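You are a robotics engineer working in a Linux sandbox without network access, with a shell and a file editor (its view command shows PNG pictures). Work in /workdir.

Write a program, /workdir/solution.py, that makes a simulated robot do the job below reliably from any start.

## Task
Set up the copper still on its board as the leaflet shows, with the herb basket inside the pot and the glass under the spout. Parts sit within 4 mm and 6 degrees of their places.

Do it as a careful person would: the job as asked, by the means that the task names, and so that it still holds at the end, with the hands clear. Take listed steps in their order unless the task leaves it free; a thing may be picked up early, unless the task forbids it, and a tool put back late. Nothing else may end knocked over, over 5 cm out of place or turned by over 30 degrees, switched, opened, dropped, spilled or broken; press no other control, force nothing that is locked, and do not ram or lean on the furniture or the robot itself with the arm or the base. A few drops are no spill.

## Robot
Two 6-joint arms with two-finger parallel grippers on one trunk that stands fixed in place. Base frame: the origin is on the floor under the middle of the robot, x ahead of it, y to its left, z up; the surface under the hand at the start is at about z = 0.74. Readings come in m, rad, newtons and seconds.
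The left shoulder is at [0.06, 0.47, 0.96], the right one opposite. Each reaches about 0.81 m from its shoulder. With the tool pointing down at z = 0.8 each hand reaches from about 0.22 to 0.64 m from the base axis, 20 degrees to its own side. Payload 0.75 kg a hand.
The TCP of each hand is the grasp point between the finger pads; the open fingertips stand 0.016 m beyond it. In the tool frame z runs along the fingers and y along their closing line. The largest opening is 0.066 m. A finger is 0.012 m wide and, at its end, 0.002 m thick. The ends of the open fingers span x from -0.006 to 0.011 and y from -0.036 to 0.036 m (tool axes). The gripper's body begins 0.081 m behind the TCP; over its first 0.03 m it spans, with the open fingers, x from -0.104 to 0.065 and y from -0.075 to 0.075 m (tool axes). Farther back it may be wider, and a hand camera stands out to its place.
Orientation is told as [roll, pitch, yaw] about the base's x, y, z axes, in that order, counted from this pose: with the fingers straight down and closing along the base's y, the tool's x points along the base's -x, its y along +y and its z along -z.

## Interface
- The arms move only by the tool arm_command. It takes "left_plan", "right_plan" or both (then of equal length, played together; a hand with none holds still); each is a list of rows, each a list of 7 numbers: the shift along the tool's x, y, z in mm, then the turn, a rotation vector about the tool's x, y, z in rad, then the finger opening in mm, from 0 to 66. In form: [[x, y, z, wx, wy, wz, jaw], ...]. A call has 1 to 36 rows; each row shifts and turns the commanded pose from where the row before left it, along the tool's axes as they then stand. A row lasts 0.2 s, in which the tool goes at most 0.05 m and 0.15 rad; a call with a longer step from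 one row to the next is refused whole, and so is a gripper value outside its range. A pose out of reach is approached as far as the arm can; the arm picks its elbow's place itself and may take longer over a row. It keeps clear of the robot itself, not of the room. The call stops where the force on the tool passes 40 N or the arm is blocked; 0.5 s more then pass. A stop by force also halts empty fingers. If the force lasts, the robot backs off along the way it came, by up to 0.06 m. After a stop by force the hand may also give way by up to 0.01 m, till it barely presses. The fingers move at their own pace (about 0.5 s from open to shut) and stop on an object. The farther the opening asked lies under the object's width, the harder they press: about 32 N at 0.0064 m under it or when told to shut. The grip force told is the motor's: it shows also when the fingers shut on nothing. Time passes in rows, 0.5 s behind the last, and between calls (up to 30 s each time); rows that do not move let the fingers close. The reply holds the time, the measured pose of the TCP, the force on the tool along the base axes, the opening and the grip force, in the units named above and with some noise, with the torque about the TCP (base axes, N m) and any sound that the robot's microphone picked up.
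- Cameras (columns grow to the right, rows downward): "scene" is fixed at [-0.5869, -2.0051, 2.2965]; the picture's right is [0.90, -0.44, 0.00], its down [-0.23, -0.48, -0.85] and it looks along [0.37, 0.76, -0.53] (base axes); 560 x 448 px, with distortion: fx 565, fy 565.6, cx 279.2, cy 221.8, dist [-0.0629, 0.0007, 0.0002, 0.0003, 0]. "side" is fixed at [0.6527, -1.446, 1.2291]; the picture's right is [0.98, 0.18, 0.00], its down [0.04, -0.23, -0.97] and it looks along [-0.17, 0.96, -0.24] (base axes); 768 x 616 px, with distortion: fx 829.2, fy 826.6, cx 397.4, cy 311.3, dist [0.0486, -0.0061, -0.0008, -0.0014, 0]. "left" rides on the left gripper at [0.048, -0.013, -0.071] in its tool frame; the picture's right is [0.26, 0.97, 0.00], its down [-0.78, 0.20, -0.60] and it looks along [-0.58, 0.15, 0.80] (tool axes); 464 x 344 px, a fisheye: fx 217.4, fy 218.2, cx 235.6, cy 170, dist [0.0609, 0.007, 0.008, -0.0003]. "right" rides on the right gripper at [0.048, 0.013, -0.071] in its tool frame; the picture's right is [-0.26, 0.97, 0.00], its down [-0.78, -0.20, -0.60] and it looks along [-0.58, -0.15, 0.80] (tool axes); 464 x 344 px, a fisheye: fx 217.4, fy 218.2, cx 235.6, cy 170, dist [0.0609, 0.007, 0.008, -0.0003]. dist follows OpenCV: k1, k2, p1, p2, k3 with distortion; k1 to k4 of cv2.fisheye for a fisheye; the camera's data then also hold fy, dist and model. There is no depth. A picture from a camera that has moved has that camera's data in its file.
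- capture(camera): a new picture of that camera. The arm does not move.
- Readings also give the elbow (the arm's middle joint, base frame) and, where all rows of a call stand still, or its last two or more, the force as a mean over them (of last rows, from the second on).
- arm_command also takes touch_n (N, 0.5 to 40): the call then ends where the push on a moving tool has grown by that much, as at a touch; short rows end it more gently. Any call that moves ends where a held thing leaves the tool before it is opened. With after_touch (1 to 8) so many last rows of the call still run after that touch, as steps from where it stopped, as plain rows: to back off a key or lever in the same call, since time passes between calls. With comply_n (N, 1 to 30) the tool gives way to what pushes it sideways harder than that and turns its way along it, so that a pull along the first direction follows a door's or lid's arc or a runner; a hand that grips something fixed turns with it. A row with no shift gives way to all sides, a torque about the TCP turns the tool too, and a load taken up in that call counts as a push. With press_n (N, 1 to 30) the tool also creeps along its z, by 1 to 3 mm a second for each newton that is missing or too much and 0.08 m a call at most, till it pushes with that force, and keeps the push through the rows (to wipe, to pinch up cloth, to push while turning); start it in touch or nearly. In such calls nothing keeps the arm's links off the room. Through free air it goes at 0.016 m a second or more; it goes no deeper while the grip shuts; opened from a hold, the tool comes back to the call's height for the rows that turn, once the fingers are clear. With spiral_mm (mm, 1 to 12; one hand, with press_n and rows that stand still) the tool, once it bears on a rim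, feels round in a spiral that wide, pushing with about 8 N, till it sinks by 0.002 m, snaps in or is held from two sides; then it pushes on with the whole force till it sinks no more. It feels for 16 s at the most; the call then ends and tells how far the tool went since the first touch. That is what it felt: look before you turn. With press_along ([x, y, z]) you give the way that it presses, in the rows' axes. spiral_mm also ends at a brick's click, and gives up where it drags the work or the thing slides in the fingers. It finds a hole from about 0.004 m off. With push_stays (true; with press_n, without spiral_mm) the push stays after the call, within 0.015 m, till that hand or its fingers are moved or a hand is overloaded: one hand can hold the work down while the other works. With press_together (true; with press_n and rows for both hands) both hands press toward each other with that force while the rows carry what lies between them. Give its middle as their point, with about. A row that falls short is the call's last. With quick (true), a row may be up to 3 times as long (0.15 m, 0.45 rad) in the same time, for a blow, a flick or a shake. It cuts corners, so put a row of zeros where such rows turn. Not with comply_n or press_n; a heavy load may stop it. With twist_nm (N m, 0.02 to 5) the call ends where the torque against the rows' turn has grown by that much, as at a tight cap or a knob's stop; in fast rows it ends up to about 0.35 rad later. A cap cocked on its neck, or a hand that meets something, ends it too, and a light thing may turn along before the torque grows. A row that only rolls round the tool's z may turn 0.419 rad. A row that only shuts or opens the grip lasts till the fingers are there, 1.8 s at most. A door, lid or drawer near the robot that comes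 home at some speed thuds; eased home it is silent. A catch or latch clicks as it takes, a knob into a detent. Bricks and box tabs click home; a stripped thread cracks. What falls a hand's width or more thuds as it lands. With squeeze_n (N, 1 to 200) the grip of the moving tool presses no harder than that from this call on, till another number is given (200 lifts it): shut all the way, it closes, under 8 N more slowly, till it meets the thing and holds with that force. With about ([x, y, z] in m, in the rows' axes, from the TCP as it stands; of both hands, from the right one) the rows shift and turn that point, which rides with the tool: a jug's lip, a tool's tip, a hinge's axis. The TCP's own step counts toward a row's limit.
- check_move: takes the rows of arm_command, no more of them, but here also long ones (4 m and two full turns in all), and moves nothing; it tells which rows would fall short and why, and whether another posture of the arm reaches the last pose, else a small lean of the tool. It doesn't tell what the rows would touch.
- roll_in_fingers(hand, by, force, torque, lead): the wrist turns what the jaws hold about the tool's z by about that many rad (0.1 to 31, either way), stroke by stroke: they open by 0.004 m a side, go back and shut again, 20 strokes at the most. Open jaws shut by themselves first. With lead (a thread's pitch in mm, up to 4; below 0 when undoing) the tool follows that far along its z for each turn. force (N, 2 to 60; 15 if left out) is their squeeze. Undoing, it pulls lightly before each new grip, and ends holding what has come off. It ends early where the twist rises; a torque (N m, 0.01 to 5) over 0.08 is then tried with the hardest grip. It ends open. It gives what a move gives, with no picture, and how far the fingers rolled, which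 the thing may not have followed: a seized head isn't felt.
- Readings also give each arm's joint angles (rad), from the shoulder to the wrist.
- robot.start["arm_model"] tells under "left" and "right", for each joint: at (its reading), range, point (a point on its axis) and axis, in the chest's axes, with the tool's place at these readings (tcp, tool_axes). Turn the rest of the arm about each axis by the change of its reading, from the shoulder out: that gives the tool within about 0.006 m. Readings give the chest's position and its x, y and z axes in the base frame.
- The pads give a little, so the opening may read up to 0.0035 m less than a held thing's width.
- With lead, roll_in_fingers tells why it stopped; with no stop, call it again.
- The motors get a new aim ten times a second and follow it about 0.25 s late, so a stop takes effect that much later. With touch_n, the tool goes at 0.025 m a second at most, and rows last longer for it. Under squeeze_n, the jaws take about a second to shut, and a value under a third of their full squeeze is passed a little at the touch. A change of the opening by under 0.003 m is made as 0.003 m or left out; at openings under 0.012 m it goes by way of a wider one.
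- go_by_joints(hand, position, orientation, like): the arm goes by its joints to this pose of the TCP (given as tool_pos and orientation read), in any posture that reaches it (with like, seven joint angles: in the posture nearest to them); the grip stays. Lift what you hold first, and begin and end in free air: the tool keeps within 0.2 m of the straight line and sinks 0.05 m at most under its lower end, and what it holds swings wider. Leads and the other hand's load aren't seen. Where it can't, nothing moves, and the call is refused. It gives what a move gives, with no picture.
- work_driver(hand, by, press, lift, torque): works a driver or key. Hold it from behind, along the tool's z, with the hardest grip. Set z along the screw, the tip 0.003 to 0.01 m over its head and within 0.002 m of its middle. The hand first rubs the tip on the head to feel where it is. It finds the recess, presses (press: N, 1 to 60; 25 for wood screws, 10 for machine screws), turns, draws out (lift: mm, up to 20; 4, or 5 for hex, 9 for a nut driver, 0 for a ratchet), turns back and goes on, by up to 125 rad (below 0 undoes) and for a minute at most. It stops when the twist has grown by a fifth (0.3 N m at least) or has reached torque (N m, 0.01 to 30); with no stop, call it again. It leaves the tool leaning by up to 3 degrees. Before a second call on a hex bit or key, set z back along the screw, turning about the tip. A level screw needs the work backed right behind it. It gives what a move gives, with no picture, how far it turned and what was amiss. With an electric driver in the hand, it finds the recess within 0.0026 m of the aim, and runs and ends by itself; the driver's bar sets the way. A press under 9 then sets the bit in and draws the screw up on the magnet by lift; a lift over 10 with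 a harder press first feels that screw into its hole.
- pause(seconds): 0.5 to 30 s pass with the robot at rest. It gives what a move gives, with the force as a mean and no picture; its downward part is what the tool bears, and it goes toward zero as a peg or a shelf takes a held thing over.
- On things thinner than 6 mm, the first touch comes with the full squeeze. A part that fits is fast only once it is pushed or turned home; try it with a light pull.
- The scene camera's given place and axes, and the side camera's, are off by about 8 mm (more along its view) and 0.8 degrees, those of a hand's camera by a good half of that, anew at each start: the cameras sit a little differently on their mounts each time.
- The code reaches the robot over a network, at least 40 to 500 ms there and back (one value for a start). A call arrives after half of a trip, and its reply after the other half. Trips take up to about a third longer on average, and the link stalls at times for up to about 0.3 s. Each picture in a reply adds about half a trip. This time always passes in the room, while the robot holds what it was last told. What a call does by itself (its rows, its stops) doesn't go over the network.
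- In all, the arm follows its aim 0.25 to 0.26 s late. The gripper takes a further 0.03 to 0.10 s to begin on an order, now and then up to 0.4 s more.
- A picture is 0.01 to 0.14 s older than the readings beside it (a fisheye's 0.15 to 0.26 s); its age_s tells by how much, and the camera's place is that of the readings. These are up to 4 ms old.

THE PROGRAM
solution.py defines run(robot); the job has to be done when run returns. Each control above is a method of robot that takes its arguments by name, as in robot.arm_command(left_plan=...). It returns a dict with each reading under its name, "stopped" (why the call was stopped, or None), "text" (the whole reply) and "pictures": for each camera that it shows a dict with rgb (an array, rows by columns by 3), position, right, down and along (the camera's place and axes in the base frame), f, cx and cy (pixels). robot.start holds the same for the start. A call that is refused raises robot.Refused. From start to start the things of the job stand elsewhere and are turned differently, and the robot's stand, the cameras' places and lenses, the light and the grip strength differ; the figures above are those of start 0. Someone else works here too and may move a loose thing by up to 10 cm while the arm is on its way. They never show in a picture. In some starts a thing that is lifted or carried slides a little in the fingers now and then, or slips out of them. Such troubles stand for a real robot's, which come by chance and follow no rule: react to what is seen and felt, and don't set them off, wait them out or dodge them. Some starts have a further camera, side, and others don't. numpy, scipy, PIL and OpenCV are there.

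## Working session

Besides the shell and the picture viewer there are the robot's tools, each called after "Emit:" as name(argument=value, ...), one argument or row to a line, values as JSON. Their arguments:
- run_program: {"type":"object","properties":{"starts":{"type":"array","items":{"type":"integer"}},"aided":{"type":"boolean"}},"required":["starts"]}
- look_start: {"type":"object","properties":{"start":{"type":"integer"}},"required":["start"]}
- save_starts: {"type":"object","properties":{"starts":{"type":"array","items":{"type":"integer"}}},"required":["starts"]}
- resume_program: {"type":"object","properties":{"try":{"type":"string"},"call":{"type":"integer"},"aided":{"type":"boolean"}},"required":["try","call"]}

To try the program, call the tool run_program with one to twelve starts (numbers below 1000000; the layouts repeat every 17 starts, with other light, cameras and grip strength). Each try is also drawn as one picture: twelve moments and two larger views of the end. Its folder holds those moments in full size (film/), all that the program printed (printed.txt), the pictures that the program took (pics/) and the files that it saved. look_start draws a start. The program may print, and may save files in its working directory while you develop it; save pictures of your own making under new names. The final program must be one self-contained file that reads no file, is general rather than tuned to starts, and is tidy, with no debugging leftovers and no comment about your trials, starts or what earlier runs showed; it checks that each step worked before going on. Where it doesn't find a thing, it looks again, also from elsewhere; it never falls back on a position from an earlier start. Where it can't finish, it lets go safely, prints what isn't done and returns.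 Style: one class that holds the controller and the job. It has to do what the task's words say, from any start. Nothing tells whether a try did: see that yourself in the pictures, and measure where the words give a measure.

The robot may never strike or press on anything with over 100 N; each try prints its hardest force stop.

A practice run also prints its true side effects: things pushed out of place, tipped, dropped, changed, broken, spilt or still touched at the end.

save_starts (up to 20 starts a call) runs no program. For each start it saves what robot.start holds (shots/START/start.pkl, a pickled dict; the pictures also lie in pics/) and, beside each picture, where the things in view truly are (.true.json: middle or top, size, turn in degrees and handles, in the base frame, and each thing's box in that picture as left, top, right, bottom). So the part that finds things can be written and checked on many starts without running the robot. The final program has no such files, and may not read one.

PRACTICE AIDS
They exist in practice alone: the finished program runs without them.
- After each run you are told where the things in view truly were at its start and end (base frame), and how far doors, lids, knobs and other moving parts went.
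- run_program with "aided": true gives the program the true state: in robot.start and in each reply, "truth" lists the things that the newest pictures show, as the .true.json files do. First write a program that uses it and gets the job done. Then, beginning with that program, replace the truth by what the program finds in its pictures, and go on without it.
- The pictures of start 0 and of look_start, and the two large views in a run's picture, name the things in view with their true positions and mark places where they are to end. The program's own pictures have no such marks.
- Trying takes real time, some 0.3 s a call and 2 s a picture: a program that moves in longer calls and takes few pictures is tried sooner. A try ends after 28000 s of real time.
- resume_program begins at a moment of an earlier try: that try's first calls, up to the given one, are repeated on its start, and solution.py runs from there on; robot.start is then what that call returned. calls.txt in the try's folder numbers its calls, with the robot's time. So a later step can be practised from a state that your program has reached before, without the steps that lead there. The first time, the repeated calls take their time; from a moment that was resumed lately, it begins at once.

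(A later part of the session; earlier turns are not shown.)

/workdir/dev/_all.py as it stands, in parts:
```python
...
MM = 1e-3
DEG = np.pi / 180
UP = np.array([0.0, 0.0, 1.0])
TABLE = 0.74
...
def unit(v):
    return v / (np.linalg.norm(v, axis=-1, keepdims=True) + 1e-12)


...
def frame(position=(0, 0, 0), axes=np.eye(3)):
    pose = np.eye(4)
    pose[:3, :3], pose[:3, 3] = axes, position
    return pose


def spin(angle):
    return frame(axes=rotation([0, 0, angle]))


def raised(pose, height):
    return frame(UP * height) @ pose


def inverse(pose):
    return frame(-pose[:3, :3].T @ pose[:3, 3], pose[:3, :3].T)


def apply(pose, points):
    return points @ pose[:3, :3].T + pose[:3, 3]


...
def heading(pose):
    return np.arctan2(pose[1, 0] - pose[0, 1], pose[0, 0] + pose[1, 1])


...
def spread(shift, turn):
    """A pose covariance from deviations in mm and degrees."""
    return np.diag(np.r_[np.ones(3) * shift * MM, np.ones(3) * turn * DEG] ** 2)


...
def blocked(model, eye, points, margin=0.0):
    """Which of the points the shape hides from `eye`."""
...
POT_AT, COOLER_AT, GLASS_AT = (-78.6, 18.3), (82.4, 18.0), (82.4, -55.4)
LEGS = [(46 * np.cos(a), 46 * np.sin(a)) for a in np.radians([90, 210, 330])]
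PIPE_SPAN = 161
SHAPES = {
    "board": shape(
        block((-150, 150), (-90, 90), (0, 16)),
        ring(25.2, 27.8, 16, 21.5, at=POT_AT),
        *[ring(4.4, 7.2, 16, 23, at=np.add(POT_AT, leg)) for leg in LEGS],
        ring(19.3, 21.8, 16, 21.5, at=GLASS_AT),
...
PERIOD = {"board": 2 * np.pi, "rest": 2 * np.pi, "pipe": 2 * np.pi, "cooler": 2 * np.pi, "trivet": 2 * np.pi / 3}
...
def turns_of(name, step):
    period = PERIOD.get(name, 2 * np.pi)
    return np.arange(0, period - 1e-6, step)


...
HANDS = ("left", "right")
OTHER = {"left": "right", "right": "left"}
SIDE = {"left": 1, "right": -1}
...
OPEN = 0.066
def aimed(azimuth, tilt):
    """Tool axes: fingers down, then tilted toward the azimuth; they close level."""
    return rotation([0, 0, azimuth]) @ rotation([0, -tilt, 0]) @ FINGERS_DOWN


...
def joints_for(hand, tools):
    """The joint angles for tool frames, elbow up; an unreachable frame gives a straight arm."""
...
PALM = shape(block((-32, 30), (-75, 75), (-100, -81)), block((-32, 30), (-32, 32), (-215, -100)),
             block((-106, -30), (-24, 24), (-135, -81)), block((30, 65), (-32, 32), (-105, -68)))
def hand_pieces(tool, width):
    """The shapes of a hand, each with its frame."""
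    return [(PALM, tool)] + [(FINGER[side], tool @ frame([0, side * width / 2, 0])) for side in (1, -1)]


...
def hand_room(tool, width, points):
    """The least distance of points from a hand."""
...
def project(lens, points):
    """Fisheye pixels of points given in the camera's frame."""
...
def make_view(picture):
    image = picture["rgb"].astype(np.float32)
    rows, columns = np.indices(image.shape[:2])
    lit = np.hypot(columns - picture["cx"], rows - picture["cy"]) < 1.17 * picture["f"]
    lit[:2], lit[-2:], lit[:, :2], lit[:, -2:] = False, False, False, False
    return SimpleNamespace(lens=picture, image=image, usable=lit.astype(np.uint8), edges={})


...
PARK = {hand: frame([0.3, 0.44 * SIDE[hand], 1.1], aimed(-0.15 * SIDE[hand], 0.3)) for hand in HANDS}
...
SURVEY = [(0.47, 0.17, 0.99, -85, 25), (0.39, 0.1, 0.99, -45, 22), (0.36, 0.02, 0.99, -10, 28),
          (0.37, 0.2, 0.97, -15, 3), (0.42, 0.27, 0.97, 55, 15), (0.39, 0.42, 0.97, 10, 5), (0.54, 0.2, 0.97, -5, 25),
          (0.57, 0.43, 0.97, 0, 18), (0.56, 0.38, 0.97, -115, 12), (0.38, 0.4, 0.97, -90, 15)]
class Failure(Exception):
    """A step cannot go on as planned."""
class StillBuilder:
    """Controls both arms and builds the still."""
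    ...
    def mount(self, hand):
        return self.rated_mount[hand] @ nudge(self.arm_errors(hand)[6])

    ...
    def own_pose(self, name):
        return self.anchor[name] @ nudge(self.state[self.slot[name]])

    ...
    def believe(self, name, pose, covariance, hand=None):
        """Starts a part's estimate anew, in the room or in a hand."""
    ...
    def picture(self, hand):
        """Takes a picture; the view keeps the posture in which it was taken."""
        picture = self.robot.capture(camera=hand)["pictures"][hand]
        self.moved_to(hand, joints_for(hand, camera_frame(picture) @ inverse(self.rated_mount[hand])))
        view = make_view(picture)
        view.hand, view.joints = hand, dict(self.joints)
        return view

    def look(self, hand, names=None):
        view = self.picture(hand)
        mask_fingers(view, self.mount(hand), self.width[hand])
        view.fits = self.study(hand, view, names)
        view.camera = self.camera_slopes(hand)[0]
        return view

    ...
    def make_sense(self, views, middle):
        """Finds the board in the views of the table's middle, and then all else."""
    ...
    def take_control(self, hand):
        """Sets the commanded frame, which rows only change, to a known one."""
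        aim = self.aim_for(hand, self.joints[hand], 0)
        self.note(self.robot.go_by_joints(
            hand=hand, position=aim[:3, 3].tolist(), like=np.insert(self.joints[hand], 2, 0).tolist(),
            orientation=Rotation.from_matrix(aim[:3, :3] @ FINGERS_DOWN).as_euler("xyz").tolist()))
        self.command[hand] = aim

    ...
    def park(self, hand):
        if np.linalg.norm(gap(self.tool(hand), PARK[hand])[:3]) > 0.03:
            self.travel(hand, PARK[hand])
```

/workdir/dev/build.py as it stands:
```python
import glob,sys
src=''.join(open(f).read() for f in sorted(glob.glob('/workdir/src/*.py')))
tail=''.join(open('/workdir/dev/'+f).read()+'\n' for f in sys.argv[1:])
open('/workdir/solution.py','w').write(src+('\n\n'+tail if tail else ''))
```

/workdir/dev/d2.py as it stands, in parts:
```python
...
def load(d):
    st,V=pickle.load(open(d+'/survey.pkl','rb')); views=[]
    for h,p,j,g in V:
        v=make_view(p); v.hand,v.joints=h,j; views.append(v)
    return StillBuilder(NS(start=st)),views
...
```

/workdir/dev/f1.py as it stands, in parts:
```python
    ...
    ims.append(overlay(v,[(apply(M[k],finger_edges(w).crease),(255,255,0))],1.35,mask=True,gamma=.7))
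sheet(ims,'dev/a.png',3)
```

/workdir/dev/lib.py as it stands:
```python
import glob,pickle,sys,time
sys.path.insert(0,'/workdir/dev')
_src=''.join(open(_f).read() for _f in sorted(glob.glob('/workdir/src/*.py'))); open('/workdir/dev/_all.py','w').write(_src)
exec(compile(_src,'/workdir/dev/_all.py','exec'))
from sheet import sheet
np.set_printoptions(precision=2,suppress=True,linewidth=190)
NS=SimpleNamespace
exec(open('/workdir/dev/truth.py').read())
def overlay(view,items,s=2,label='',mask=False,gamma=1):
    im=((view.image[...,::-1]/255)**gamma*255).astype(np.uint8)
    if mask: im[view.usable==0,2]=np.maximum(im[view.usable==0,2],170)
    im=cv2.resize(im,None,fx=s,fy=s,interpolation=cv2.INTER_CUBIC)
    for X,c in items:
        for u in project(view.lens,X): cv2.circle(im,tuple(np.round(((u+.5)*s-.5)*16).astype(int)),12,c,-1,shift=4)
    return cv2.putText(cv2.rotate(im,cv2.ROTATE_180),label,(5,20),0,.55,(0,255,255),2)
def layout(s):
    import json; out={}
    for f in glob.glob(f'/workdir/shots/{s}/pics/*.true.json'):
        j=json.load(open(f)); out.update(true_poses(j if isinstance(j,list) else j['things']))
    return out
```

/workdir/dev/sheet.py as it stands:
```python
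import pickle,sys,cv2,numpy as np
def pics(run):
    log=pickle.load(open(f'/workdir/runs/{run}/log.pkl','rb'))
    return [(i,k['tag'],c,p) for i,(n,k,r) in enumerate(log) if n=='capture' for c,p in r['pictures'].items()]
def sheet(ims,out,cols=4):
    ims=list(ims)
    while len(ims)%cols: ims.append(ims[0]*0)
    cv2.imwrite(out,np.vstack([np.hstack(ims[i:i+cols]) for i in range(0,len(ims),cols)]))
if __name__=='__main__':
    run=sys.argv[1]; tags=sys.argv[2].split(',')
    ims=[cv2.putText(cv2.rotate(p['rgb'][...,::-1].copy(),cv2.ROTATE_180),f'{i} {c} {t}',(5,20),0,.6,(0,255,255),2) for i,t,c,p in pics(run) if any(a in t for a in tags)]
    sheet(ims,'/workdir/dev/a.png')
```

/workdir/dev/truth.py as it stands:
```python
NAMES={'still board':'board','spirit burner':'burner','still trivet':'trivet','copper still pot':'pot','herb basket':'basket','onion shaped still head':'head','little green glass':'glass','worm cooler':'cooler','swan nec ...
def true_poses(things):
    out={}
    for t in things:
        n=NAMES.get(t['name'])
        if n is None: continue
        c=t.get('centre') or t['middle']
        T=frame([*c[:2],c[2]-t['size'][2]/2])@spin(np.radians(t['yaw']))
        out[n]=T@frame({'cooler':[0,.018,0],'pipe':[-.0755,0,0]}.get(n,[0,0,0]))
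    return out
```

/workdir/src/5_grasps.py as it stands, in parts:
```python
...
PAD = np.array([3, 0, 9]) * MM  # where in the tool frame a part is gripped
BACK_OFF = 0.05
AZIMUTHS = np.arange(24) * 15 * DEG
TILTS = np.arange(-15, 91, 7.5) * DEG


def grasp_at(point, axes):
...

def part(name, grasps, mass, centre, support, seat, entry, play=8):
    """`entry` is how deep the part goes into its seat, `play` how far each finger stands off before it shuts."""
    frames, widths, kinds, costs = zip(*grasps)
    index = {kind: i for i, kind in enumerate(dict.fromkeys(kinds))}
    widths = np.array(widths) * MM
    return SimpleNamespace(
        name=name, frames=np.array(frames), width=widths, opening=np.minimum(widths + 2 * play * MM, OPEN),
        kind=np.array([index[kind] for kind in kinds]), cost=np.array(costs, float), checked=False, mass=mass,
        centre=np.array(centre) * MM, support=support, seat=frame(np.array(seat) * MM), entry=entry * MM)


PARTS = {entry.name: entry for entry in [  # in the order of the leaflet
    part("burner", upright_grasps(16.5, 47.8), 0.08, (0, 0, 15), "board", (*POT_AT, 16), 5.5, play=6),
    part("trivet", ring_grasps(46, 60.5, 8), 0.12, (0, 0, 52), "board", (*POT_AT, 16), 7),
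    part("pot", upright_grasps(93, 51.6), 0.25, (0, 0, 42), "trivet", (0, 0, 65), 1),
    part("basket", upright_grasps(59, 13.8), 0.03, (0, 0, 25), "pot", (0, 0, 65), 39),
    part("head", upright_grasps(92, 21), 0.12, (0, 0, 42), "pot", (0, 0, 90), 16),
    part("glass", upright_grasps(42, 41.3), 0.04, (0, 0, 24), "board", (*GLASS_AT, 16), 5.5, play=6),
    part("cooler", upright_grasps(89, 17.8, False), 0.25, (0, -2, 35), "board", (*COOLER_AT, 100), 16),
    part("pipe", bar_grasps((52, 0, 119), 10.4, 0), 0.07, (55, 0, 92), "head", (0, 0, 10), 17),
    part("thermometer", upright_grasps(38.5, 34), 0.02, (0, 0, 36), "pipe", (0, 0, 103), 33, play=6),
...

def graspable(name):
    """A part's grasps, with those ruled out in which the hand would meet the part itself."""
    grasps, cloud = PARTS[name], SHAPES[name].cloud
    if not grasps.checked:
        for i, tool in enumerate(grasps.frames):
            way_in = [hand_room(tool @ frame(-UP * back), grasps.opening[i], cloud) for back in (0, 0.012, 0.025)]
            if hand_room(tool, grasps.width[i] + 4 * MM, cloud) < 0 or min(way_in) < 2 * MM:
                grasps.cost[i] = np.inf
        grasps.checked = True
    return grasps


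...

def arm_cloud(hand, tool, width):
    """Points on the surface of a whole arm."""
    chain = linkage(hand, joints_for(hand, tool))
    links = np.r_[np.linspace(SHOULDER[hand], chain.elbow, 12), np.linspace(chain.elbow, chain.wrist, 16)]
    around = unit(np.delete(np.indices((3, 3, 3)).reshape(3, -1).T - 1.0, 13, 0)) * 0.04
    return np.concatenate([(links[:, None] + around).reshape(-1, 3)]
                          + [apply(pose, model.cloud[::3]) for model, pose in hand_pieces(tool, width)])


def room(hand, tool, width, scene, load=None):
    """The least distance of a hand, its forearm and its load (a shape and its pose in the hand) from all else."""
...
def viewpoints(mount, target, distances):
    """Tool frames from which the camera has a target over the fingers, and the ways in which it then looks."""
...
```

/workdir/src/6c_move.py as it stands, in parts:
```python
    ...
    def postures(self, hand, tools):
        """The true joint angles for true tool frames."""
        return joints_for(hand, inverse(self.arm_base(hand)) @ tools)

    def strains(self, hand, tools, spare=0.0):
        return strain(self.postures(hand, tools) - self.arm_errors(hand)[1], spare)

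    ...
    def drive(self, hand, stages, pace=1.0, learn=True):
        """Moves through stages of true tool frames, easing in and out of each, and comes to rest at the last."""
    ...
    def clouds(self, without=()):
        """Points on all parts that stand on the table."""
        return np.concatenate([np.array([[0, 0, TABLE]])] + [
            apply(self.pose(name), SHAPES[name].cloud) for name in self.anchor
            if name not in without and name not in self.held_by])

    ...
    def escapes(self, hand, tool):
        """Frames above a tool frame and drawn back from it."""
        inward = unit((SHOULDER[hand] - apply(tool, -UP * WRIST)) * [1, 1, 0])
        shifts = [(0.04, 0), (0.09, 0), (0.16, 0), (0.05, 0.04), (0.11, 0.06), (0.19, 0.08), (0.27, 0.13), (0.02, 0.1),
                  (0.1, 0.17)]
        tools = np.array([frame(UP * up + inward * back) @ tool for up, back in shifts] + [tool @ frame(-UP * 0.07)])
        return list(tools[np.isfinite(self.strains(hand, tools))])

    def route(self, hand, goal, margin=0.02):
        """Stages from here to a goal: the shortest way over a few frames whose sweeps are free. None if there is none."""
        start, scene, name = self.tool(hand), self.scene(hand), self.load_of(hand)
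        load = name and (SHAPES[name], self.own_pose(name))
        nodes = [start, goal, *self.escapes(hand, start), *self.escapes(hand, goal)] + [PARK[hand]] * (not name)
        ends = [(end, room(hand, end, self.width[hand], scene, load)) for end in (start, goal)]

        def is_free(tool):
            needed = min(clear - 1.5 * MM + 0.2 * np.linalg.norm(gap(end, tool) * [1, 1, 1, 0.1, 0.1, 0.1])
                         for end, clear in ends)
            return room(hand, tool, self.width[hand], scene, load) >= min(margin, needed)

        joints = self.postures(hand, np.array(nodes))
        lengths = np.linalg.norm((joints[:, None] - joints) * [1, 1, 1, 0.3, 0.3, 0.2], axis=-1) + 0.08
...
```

```bash
cd /workdir && python - <<'E'
p='src/5_grasps.py'; s=open(p).read()
s=s.replace('''def part(name, grasps, mass, centre, support, seat, entry, play=8):
    """`entry` is how deep the part goes into its seat, `play` how far each finger stands off before it shuts."""
''','''def part(name, grasps, mass, centre, support, seat, entry, leads=((0, 0, 0),), play=8):
    """A part goes `entry` deep into its seat, its `leads` first. Each finger stands `play` off before it shuts."""
''')
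s=s.replace('''seat=frame(np.array(seat) * MM), entry=entry * MM)''','''seat=np.array(seat) * MM, entry=entry * MM,
        leads=np.array(leads) * MM)''')
s=s.replace('''"board", (*POT_AT, 16), 7),''','''"board", (*POT_AT, 16), 7,
         [(*leg, 0) for leg in LEGS]),''')
s=s.replace('''"board", (*COOLER_AT, 100), 16),''','''"board", (*COOLER_AT, 100), 16,
         [(0, 20, 0), (0, -20, 0)]),''')
s=s.replace('''"head", (0, 0, 10), 17),''','''"head", (0, 0, 10), 17,
         [(0, 0, 74.4), (PIPE_SPAN, 0, 0)]),''')
s=s.replace('''def graspable(name):''','''def backed(tool, distance=BACK_OFF):
    return tool @ frame(-UP * distance)


def same_turns(name):
    """The turns about its upright that leave a part as it is."""
    return [spin(angle) for angle in (np.arange(0, 6.28, PERIOD[name]) if name in PERIOD else AZIMUTHS)]


def best_of_kind(name, costs):
    """For each grasp, the least cost among those of its kind."""
    kinds = PARTS[name].kind
    least = np.full(kinds.max() + 1, np.inf)
    np.minimum.at(least, kinds, costs)
    return least[kinds]


def graspable(name):''')
s=s.replace("hand_room(tool @ frame(-UP * back), grasps","hand_room(backed(tool, back), grasps")
open(p,'w').write(s)
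p='src/6c_move.py'; s=open(p).read()
s=s.replace("[tool @ frame(-UP * 0.07)]","[backed(tool, 0.07)]")
s=s.replace('''        ends = [(end, room(hand, end, self.width[hand], scene, load))''','''        width = max(self.width[hand], self.jaw[hand])
        ends = [(end, room(hand, end, width, scene, load))''')
s=s.replace("return room(hand, tool, self.width[hand], scene, load) >= min(margin, needed)","return room(hand, tool, width, scene, load) >= min(margin, needed)")
open(p,'w').write(s)
E
cat > src/6d_plan.py <<'E'

    # ------------------------------------------------------------ planning

    def seat(self, name):
        """Where a part belongs, by the places of the parts that bear it."""
        part = PARTS[name]
        support = self.pose(part.support)
        if name != "pipe":
            return frame(apply(support, part.seat + UP * part.entry) - UP * part.entry) @ spin(heading(support))
        top, inlet = (apply(self.pose(below), UP * SHAPES[below].high[2]) for below in ("head", "cooler"))
        span = inlet - top
        height = top[2] - SHAPES["head"].high[2] + part.seat[2]
        return frame([*(top + span / 2)[:2], height]) @ spin(np.arctan2(span[1], span[0])) @ frame(
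            [-PIPE_SPAN * MM / 2, 0, 0])

    def reach_costs(self, hand, tools, lift):
        return (self.strains(hand, tools) + 0.4 * self.strains(hand, raised(tools, lift), -0.04)
                + 0.2 * self.strains(hand, backed(tools), -0.04))

    def hold_costs(self, hand, holds, pose, lift, scene):
        """Adds to the costs of holds on a part what it takes to reach it at a pose, to lift it, and to back off."""
        frames, openings, costs = holds
        tools = pose @ frames
        costs = costs + self.reach_costs(hand, tools, lift)
        scene = scene[(np.linalg.norm(scene - pose[:3, 3], axis=1) < 0.36) | (scene[:, 2] > 0.9)]
        for i in np.flatnonzero(np.isfinite(costs)):
            clear = np.inf
            for tool in (tools[i], backed(tools[i], 0.02), backed(tools[i]), raised(tools[i], lift)):
                if clear >= 2 * MM:
                    clear = min(clear, room(hand, tool, openings[i], scene))
            costs[i] += 1.5 * max(1 - clear / 0.014, 0) ** 2 if clear >= 2 * MM else np.inf
        return costs

    def any_holds(self, name):
        part = graspable(name)
        return part.frames, part.opening, part.cost

    def present_holds(self, name):
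        """The hold that a hand has on a part, for each turn that leaves the part as it is."""
        frames = np.array([turn @ inverse(self.own_pose(name)) for turn in same_turns(name)])
        return frames, np.full(len(frames), self.release_opening(self.held_by[name])), np.zeros(len(frames))

    def release_opening(self, hand):
        return min(self.width[hand] + 0.014, OPEN)

    def stopovers(self, name, scene):
        """Poses at which a part can change hands: in the air, or on the free table if it stands safely."""
        turns = [spin(angle) for angle in turns_of(name, 15 * DEG)] if name in PERIOD else [np.eye(4)]
        tree, model = cKDTree(scene), SHAPES[name]
        if name in ("pipe", "thermometer"):
            middles = [(x, y, z) for x in (0.33, 0.42, 0.51) for y in (-0.22, -0.11, 0, 0.11, 0.22) for z in (0.95, 1.03)]
            poses = [frame(middle) @ turn @ frame(-(model.low + model.high) / 2) for middle in middles for turn in turns]
            return [pose for pose in poses if tree.query(apply(pose, model.cloud[::9]))[0].min() > 0.06]
        spots = np.mgrid[0.3:0.67:0.02, -0.3:0.31:0.02, TABLE:1:1].reshape(3, -1).T
        clear = cKDTree(scene[:, :2]).query(spots[:, :2])[0] - np.abs([model.low[:2], model.high[:2]]).max()
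        spots = spots[(clear > 0.015) & (spots[:, 0] - model.high[0] > TABLE_EDGE + 0.01)]
        return [frame(spot) @ turn for spot in spots[::len(spots) * len(turns) // 250 + 1] for turn in turns]

    def handover_cost(self, name, pose, giver, holds, giving, taking):
        """The best pair of holds that keeps two hands apart: its cost and the giver's hold."""
        part, taker = PARTS[name], OTHER[giver]
        best = np.inf, 0
        for i in np.argsort(giving)[:40]:
            if giving[i] + taking.min() >= best[0]:
                break
            arm = arm_cloud(giver, pose @ holds[0][i], holds[1][i], 1)
            for j in np.argsort(taking)[:80]:
                if giving[i] + taking[j] >= best[0]:
                    break
                clear = min(hand_room(backed(pose @ part.frames[j], back), part.opening[j], arm) for back in (0, 0.03))
                if clear > 4 * MM:
                    best = min(best, (giving[i] + taking[j] + 1.5 * max(1 - clear / 0.014, 0) ** 2, i))
        return best

    def best_way(self, name, holds):
        """Chooses a hand and one of its holds, and the stopover that the part needs on its way, if any."""
        scene, seat, lift = self.clouds([name]), self.seat(name), PARTS[name].entry + HOVER
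        best = SimpleNamespace(cost=np.inf)
        for hand in holds:
            costs = self.hold_costs(hand, holds[hand], seat, lift, scene)
            if costs.min() < best.cost:
                best = SimpleNamespace(cost=costs.min(), hand=hand, hold=costs.argmin(), stopover=None)
        if best.cost < STOPOVER_COST + 0.3:
            return best
        frames, openings, _ = self.any_holds(name)
        onward = {hand: (frames, openings, best_of_kind(name, self.hold_costs(hand, self.any_holds(name), seat, lift, scene)))
                  for hand in HANDS}

        def least(hand, frames, _, costs, pose):
            usable = np.isfinite(costs)
            return (costs[usable] + self.strains(hand, pose @ frames[usable])).min(initial=np.inf)

        ranked = []
        for pose in self.stopovers(name, scene):
            aloft = pose[2, 3] > TABLE + 0.02
            second = {hand: least(hand, *onward[hand], pose) for hand in HANDS}
            for giver in holds:
                taker = OTHER[giver] if aloft else min(HANDS, key=second.get)
                near = 0.1 * np.linalg.norm(pose[:3, 3] - seat[:3, 3])
                ranked.append((least(giver, *holds[giver], pose) + second[taker] + near, len(ranked), pose, giver, taker))
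        for rank, (cost, _, pose, giver, taker) in enumerate(sorted(ranked)[:40]):
            if cost + STOPOVER_COST >= best.cost or rank >= 8 and np.isfinite(best.cost):
                break
            giving = self.hold_costs(giver, holds[giver], pose, HOVER, scene)
            taking = self.hold_costs(taker, onward[taker], pose, HOVER, scene)
            cost, hold = giving.min() + taking.min(), giving.argmin()
            if pose[2, 3] > TABLE + 0.02:
                cost, hold = self.handover_cost(name, pose, giver, holds[giver], giving, taking)
            if cost + STOPOVER_COST < best.cost:
                best = SimpleNamespace(cost=cost + STOPOVER_COST, hand=giver, hold=hold, stopover=pose)
        if not np.isfinite(best.cost):
            raise Failure(f"no hand can bring the {name} to its place")
        return best

    def best_grasp(self, name):
        """The hand and the grasp with which to take a part, from the table or from the other hand."""
        part, pose, giver = graspable(name), self.pose(name), self.held_by.get(name)
        scene = self.clouds([name])
        if giver:
            scene = np.r_[scene, arm_cloud(giver, self.tool(giver), self.release_opening(giver), 1)]
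        taking = {hand: self.hold_costs(hand, self.any_holds(name), pose, 0 if giver else self.lift_for(name), scene)
                  for hand in HANDS if hand != giver}
        way = self.best_way(name, {hand: (part.frames, part.opening, best_of_kind(name, costs))
                                   for hand, costs in taking.items()})
        return way.hand, np.where(part.kind == part.kind[way.hold], taking[way.hand], np.inf).argmin()

    def lift_for(self, name):
        """How far a part has to rise to come free of what it stands in."""
        in_seat = np.linalg.norm(self.pose(name)[:3, 3] - self.seat(name)[:3, 3]) < 0.03
        return HOVER + (PARTS[name].entry if in_seat or name == "pipe" else 0)

    def watch(self, hand, target, subjects, earlier=(), keep_clear=(), distances=(0.17, 0.21, 0.26, 0.32), dip=0.5):
        """Brings a camera to where it sees parts round a target well, across the earlier lines of sight, and looks."""
        self.jaw[hand] = OPEN
        tools, ways, distance = viewpoints(self.mount(hand), target, np.array(distances))
        travel = np.linalg.norm((self.postures(hand, tools) - self.joints[hand]) * [1, 1, 1, 0.3, 0.3, 0.3], axis=1)
        costs = (self.strains(hand, tools, 0.05) + 6 * distance + 1.5 * (np.arcsin(-ways[:, 2]) - dip) ** 2 + 0.15 * travel
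                 + sum(2 * (unit(ways[:, :2]) @ unit(way[:2])) ** 2 for way in earlier))
        other = OTHER[hand]
        scene = np.concatenate([self.scene(hand)] + [arm_cloud(other, tool, OPEN) for tool in keep_clear])
        marks = {}
        for name in subjects:
            cloud = apply(self.pose(name), SHAPES[name].cloud)
            marks[name] = cloud[np.argsort(np.linalg.norm(cloud - target, axis=1))[:240:10]]
        screens = [(name, SHAPES[name], inverse(self.pose(name))) for name in self.anchor] + [
            (None, model, inverse(pose)) for model, pose in hand_pieces(self.tool(other), self.width[other])]

        def hidden(name, eye):
            return np.any([blocked(model, apply(back, eye), apply(back, marks[name])) for screen, model, back in screens
                           if screen not in subjects], 0).mean()

        choices = []
        for i in np.argsort(costs)[:np.isfinite(costs).sum()][:500]:
            if len(choices) >= 40 or choices and min(choices)[0] < costs[i]:
                break
            if room(hand, tools[i], OPEN, scene) > 0.024:
                eye = (tools[i] @ self.mount(hand))[:3, 3]
                choices.append((costs[i] + 4 * max((hidden(name, eye) for name in subjects), default=0), i))
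        for _, i in sorted(choices)[:5]:
            stages = self.route(hand, tools[i])
            if stages:
                self.drive(hand, stages)
                view = self.look(hand)
                view.way = ways[i]
                return view
        raise Failure(f"the {hand} camera finds no place to look from")
E
python - <<'E'
p='/workdir/src/5_grasps.py'; s=open(p).read()
s=s.replace("BACK_OFF = 0.05\n","BACK_OFF = 0.05\nHOVER = 0.018\nSTOPOVER_COST = 2.0\nTABLE_EDGE = 0.22\n")
s=s.replace("def arm_cloud(hand, tool, width):","def arm_cloud(hand, tool, width, step=3):").replace("model.cloud[::3]) for model, pose in hand_pieces","model.cloud[::step]) for model, pose in hand_pieces")
open(p,'w').write(s)
E
cat > dev/p1.py <<'E'
from lib import *
def builder(s):
    B=StillBuilder(NS(start=pickle.load(open(f'shots/{s}/start.pkl','rb'))))
    for n,P in layout(s).items(): B.believe(n,P,spread(1,1))
    if 'rest' not in B.anchor: B.believe('rest',B.pose('pipe')@frame([.0803,0,-.012]),spread(1,1))
    for h in HANDS: B.joints[h]=joints_for(h,PARK[h])
    return B
def tl(T): return round(np.degrees(np.arccos(-T[2,2])))
if __name__=='__main__':
  for s in map(int,sys.argv[1:]):
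    B=builder(s); out=[]; t=time.time()
    for n in PARTS:
        try:
            txt=n[:4]
            for leg in range(3):
                h,i=B.best_grasp(n); G=PARTS[n].frames[i]; B.joints[h]=joints_for(h,B.pose(n)@G)
                if n in B.held_by: B.joints[OTHER[h]]=joints_for(OTHER[h],PARK[OTHER[h]])
                B.width[h]=PARTS[n].width[i]; B.believe(n,inverse(G),spread(1,1),h); H=B.present_holds(n); w=B.best_way(n,{h:H}); P=B.seat(n) if w.stopover is None else w.stopover
                txt+=f' {h[0]}{tl(B.tool(h))}:{w.cost:.1f}'; B.joints[h]=joints_for(h,P@H[0][w.hold])
                if w.stopover is not None: txt+=' @(%.2f,%.2f,%.2f)'%tuple(P[:3,3])
                if w.stopover is None or P[2,3]<.76: B.believe(n,P,spread(1,1)); B.joints[h]=joints_for(h,PARK[h])
                if w.stopover is None: break
        except Failure as e: txt+=' FAIL'; B.believe(n,B.seat(n),spread(1,1))
        out.append(txt)
    print(s,'%.0fs'%(time.time()-t),' | '.join(out),flush=True)
E
export OMP_NUM_THREADS=1 OPENBLAS_NUM_THREADS=1; (python dev/p1.py 0 1 2 3 4 5 6 7 > /tmp/a & sleep 2; python dev/p1.py 8 9 10 11 12 13 14 15 16 >/tmp/b; wait); cat /tmp/a /tmp/b
```

```text
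0 6s burn l45:2.2 | triv l45:0.6 | pot l68:0.2 | bask l75:0.2 | head l75:0.2 | glas r8:0.9 | cool r15:0.1 | pipe r45:0.1 | ther r60:0.2
1 6s burn l30:1.1 | triv l30:0.0 | pot l38:0.0 | bask l45:0.1 | head l45:0.0 | glas r45:0.6 | cool r45:0.2 | pipe r38:0.1 | ther r30:0.0
2 77s burn l45:1.2 | triv l30:0.0 | pot l38:0.0 | bask l38:0.1 | head l45:0.0 | glas r45:0.4 | cool r82:0.3 | pipe FAIL | ther l67:0.1
3 17s burn l15:3.5 @(0.34,-0.02,0.74) r15:0.9 | triv l0:2.4 @(0.30,0.12,0.74) r30:0.1 | pot r68:0.1 | bask l0:2.2 @(0.34,0.08,0.74) r30:0.1 | head r30:0.0 | glas r15:0.1 | cool r0:0.0 | pipe r23:0.1 | ther r45:0.0
4 34s burn l23:5.3 @(0.30,0.08,0.74) r38:1.5 | triv l45:1.8 | pot l82:0.4 | bask l75:0.6 | head l90:0.2 | glas l38:0.1 | cool r30:0.0 | pipe FAIL | ther r60:0.2
5 53s burn FAIL | triv l45:1.4 | pot l75:0.4 | bask l75:0.3 | head l82:0.2 | glas l38:0.1 | cool r45:0.1 | pipe FAIL | ther r8:3.4 @(0.33,-0.11,1.01) l90:1.1
6 5s burn l45:1.5 | triv l38:0.2 | pot l45:0.1 | bask r38:0.1 | head l60:0.1 | glas r38:0.1 | cool r15:0.0 | pipe r38:0.1 | ther r53:0.0
7 9s burn l8:1.0 | triv l8:0.0 | pot l23:0.0 | bask l22:0.0 | head l45:0.0 | glas FAIL | cool r0:2.5 @(0.30,-0.04,0.74) l53:0.3 | pipe r82:0.6 | ther r68:0.4
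8 6s burn l52:1.6 | triv l37:0.2 | pot l45:0.1 | bask l53:0.2 | head l52:0.1 | glas r15:1.4 | cool r15:0.0 | pipe r68:1.5 | ther r52:0.1
9 5s burn l53:2.5 | triv l45:1.1 | pot l75:0.3 | bask l75:0.3 | head l82:0.2 | glas r15:0.1 | cool r30:0.0 | pipe r90:0.1 | ther l68:0.7
10 6s burn r52:1.0 | triv l38:0.1 | pot l45:0.0 | bask l52:0.2 | head l53:0.1 | glas l23:3.9 @(0.54,0.18,0.74) l15:1.7 | cool r38:0.5 | pipe r53:1.1 | ther r67:0.1
11 5s burn l23:1.0 | triv l15:0.1 | pot l30:0.0 | bask l38:0.1 | head l38:0.0 | glas FAIL | cool r30:0.0 | pipe r30:0.0 | ther r38:0.0
12 6s burn l53:1.2 | triv l23:0.1 | pot l38:0.0 | bask l38:0.1 | head l45:0.0 | glas r15:0.0 | cool r15:0.1 | pipe r68:0.1 | ther FAIL
13 6s burn l15:1.0 | triv l7:0.0 | pot l23:0.0 | bask l60:0.2 | head l30:0.0 | glas r8:0.1 | cool r15:0.0 | pipe r45:0.0 | ther r60:0.2
14 4s burn r30:1.1 | triv l38:0.1 | pot l45:0.1 | bask l60:0.2 | head l82:0.1 | glas r45:0.1 | cool r0:0.0 | pipe r30:0.0 | ther r45:0.0
15 5s burn l23:1.0 | triv l15:0.0 | pot l23:0.0 | bask l38:0.1 | head r52:0.1 | glas r15:0.1 | cool r15:0.1 | pipe r45:0.0 | ther r60:0.1
16 6s burn l37:1.1 | triv l23:0.0 | pot l30:0.0 | bask l38:0.1 | head l45:0.0 | glas r15:0.1 | cool r23:0.0 | pipe r82:0.1 | ther r60:0.2
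```

```bash
cd /workdir && cat > dev/p2.py <<'E'
from p1 import *
for a in sys.argv[1:]:
    s,n=a.split(':'); B=builder(int(s))
    for m in PARTS:
        if m==n: break
        B.believe(m,B.seat(m),spread(1,1))
    sc=B.clouds([n]); P=graspable(n); print(a,'src',B.pose(n)[:3,3],np.degrees(heading(B.pose(n))).round(),'seat',B.seat(n)[:3,3],np.degrees(heading(B.seat(n))).round())
    for nm,pose,lift in (('src',B.pose(n),B.lift_for(n)),('seat',B.seat(n),P.entry+HOVER)):
        for h in HANDS:
            T=pose@P.frames; r=P.cost+B.reach_costs(h,T,lift); ok=np.flatnonzero(np.isfinite(r)); c=B.hold_costs(h,B.any_holds(n),pose,lift,sc)
            rooms=np.array([[room(h,t,P.opening[i],sc) for t in (T[i],backed(T[i],.02),backed(T[i]),raised(T[i],lift))] for i in ok])
            print('  ',nm,h,len(ok),np.isfinite(c).sum(),'tilts',sorted({tl(t) for t in T[np.isfinite(c)]}),'best room',(rooms[rooms.min(1).argmax()]*1e3,tl(T[ok[rooms.min(1).argmax()]])) if len(ok) else '')
E
python dev/p2.py 2:pipe 4:pipe 5:pipe 5:burner 4:burner 7:glass 11:glass 10:glass 12:thermometer
```

```text
2:pipe src [ 0.57 -0.14  0.75] -78.0 seat [0.61 0.16 0.92] -94.0
   src left 0 0 tilts [] best room 
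   src right 206 206 tilts [8, 15, 23, 30, 38, 45, 52, 60, 68, 75, 82, 90] best room (array([30., 30., 30., 30.]), 23)
   seat left 67 67 tilts [38, 45, 52, 53, 60, 68, 75, 82, 90] best room (array([30., 30., 30., 30.]), 45)
   seat right 0 0 tilts [] best room 
4:pipe src [ 0.62 -0.21  0.75] -89.0 seat [ 0.58 -0.04  0.92] 164.0
   src left 0 0 tilts [] best room 
   src right 207 198 tilts [8, 15, 23, 30, 38, 45, 53, 60, 68, 75, 82, 90] best room (array([30., 30., 30., 30.]), 38)
   seat left 42 42 tilts [45, 52, 60, 68, 75, 82, 90] best room (array([30., 30., 30., 30.]), 68)
   seat right 81 81 tilts [38, 45, 52, 53, 60, 68, 75, 82, 90] best room (array([30., 30., 30., 30.]), 53)
5:pipe src [ 0.56 -0.23  0.75] -66.0 seat [0.62 0.02 0.92] 176.0
   src left 0 0 tilts [] best room 
   src right 251 251 tilts [8, 15, 23, 30, 38, 45, 52, 53, 60, 68, 75, 82, 90] best room (array([30., 30., 30., 30.]), 8)
   seat left 51 51 tilts [45, 52, 60, 68, 75, 82, 90] best room (array([30., 30., 30., 30.]), 60)
   seat right 38 38 tilts [52, 60, 68, 75, 82, 90] best room (array([30., 30., 30., 30.]), 68)
5:burner src [0.33 0.14 0.74] -32.0 seat [0.62 0.02 0.76] 176.0
   src left 260 150 tilts [0, 8, 15, 23, 30, 38, 45, 52] best room (array([ 9.5, 18. , 30. , 18. ]), 0)
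   src right 40 6 tilts [30, 38, 45, 52] best room (array([ 8.27, 15.  , 15.  , 15.  ]), 52)
   seat left 12 0 tilts [] best room (array([ 0.,  9., 18., 18.]), 60)
   seat right 0 0 tilts [] best room 
4:burner src [0.58 0.18 0.74] 67.0 seat [ 0.58 -0.04  0.76] 164.0
   src left 134 75 tilts [0, 8, 15, 23, 30, 38, 45, 52] best room (array([ 9.5, 29.5, 30. , 27.5]), 0)
   src right 0 0 tilts [] best room 
   seat left 7 0 tilts [] best room (array([ 0., -6., -5., -1.]), 52)
   seat right 45 17 tilts [23, 30, 38, 45, 52, 60, 68] best room (array([ 3.34, 10.72, 24.5 , 21.  ]), 60)
7:glass src [ 0.51 -0.27  0.74] -163.0 seat [0.64 0.02 0.76] 2.0
   src left 0 0 tilts [] best room 
   src right 248 194 tilts [0, 8, 15, 23, 30, 38, 45, 53, 60, 68] best room (array([30., 30., 30., 30.]), 8)
   seat left 17 0 tilts [] best room (array([-12.5, -12.5, -13. ,  -8. ]), 68)
   seat right 1 0 tilts [] best room (array([-6.,  3., 10., -2.]), 60)
11:glass src [ 0.66 -0.28  0.74] -116.0 seat [ 0.51 -0.13  0.76] 2.0
   src left 0 0 tilts [] best room 
   src right 86 0 tilts [] best room (array([-6. , -5. ,  3.5, -5. ]), 30)
   seat left 5 0 tilts [] best room (array([-13. , -13. , -13. , -12.5]), 75)
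   seat right 191 62 tilts [0, 8, 15, 23, 30, 38, 45, 52, 60, 68, 75, 82] best room (array([24.5 , 28.  , 30.  , 23.59]), 15)
10:glass src [ 0.3  -0.06  0.74] -118.0 seat [0.52 0.07 0.76] 85.0
   src left 171 4 tilts [0, 23, 30, 45] best room (array([ 3., 11., 14.,  9.]), 45)
   src right 255 5 tilts [0, 23, 30, 60, 68] best room (array([ 6.  ,  9.12, 10.09,  7.  ]), 68)
   seat left 121 3 tilts [8, 15] best room (array([ 8.  , 12.46, 15.32, 14.34]), 8)
   seat right 29 0 tilts [] best room (array([-12.5, -12.5, -13. ,  -8. ]), 68)
12:thermometer src [ 0.61 -0.12  0.74] 2.0 seat [0.49 0.02 1.02] -90.0
   src left 0 0 tilts [] best room 
   src right 55 0 tilts [] best room (array([-2.,  3., 15.,  0.]), 60)
   seat left 52 52 tilts [38, 45, 52, 60, 68, 75, 82, 90] best room (array([16.37, 16.37, 30.  , 30.  ]), 60)
   seat right 42 33 tilts [45, 52, 53, 60, 68, 75, 82, 90] best room (array([16.1, 15.5, 29. , 30. ]), 60)
```

```bash
cd /workdir && cat > dev/tail_palm.py <<'E'
import pickle,time
def run(robot):
    B=StillBuilder(robot); views=[]
    for hand in HANDS: B.take_control(hand)
    for hand in HANDS: B.park(hand)
    for hand in HANDS:
        s=SIDE[hand]
        for x,y,z,a,tl in SURVEY:
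            B.travel(hand,frame([x,y*s,z],aimed(a*s*DEG,tl*DEG))); views.append(B.picture(hand))
        B.park(hand)
    B.make_sense(views,views[:3]+views[10:13]); out=[]
    for a,tl,jaw in [(-90,10,66),(0,10,66),(90,0,66),(0,10,10),(-45,70,66)]:
        B.jaw['left']=jaw*MM; B.park('right')
        B.travel('left',frame([.36,.05,1.0],aimed(a*DEG,tl*DEG))); B.look('left'); ways=[]
        for dip in (0,.1,.6):
            try: v=B.watch('right',apply(B.tool('left'),-UP*.09),[],ways[-1:],distances=(.24,.28),dip=dip)
            except Failure as e: print(e); continue
            ways.append(v.way); out.append((v.lens,inverse(v.camera)@B.tool('left'),B.width['left']))
    pickle.dump(out,open('palm.pkl','wb'))
E
python dev/build.py tail_palm.py
```

```text
(no output)
```

Emit:
run_program(
  starts=[12],
  aided=true,
)

```text
start 12: the program ran to its end; ended at 251 s after 92 calls; force stops 0; side effects: none; picture: runs/010_start12/film.png
truly, at the start (base frame, m): still board middle [0.472, -0.06, 0.798], turned -90.0 degrees; spirit burner middle [0.372, 0.265, 0.761], turned 126.0 degrees; still trivet middle [0.609, 0.335, 0.773], turned -169.0 degrees; copper still pot middle [0.489, 0.183, 0.792], turned -81.0 degrees; herb basket middle [0.451, 0.345, 0.772], turned -101.0 degrees; onion shaped still head middle [0.65, 0.129, 0.791], turned -51.0 degrees; little green glass middle [0.329, -0.056, 0.767], turned -9.0 degrees; worm cooler middle [0.317, -0.319, 0.788], turned 157.0 degrees; swan neck pipe middle [0.556, -0.41, 0.82], turned -100.0 degrees; dial thermometer middle [0.613, -0.115, 0.761], turned 2.0 degrees; pipe rest middle [0.555, -0.414, 0.791], turned -100.0 degrees
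truly, at the end (base frame, m): still board middle [0.472, -0.06, 0.798], turned -90.0 degrees; spirit burner middle [0.372, 0.265, 0.761], turned 126.0 degrees; still trivet middle [0.609, 0.335, 0.773], turned -169.0 degrees; copper still pot middle [0.489, 0.183, 0.792], turned -81.0 degrees; herb basket middle [0.451, 0.345, 0.772], turned -101.0 degrees; onion shaped still head middle [0.65, 0.129, 0.791], turned -51.0 degrees; little green glass middle [0.329, -0.056, 0.767], turned -9.0 degrees; worm cooler middle [0.317, -0.319, 0.788], turned 157.0 degrees; swan neck pipe middle [0.556, -0.41, 0.82], turned -100.0 degrees; dial thermometer middle [0.613, -0.115, 0.761], turned 2.0 degrees; thermometer holder middle [0.465, -0.285, 0.753], turned -90.0 degrees
```

```bash
cd /workdir && cat > dev/h1.py <<'E'
from lib import *
out=pickle.load(open('runs/010_start12/palm.pkl','rb')); ims=[]
for k,(p,T,w) in enumerate(out):
    v=make_view(p); pts=[(apply(T,PALM.crease),(0,255,0))]+[(apply(P,m.crease[::2]),(0,200,255)) for m,P in hand_pieces(T,w)[1:]]
    im=overlay(v,pts,3,str(k),gamma=.5); c=project(p,apply(T,np.array([-.01,0,-.1]))); c=(np.array([464,344])-c)*3
    im=cv2.copyMakeBorder(im,400,400,400,400,0); x,y=(c+400).astype(int); ims.append(cv2.putText(im[y-330:y+330,x-330:x+330].copy(),f'{k} eye '+str((inverse(T)[:3,3]*1e3).round()),(5,20),0,.6,(0,255,255),2))
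sel=[int(a) for a in sys.argv[1:]] or range(len(ims)); sheet([ims[i] for i in sel],'dev/a.png',3)
E
python dev/h1.py 0 1 2 3 4 6 7 9 10
```

```text
(no output)
```

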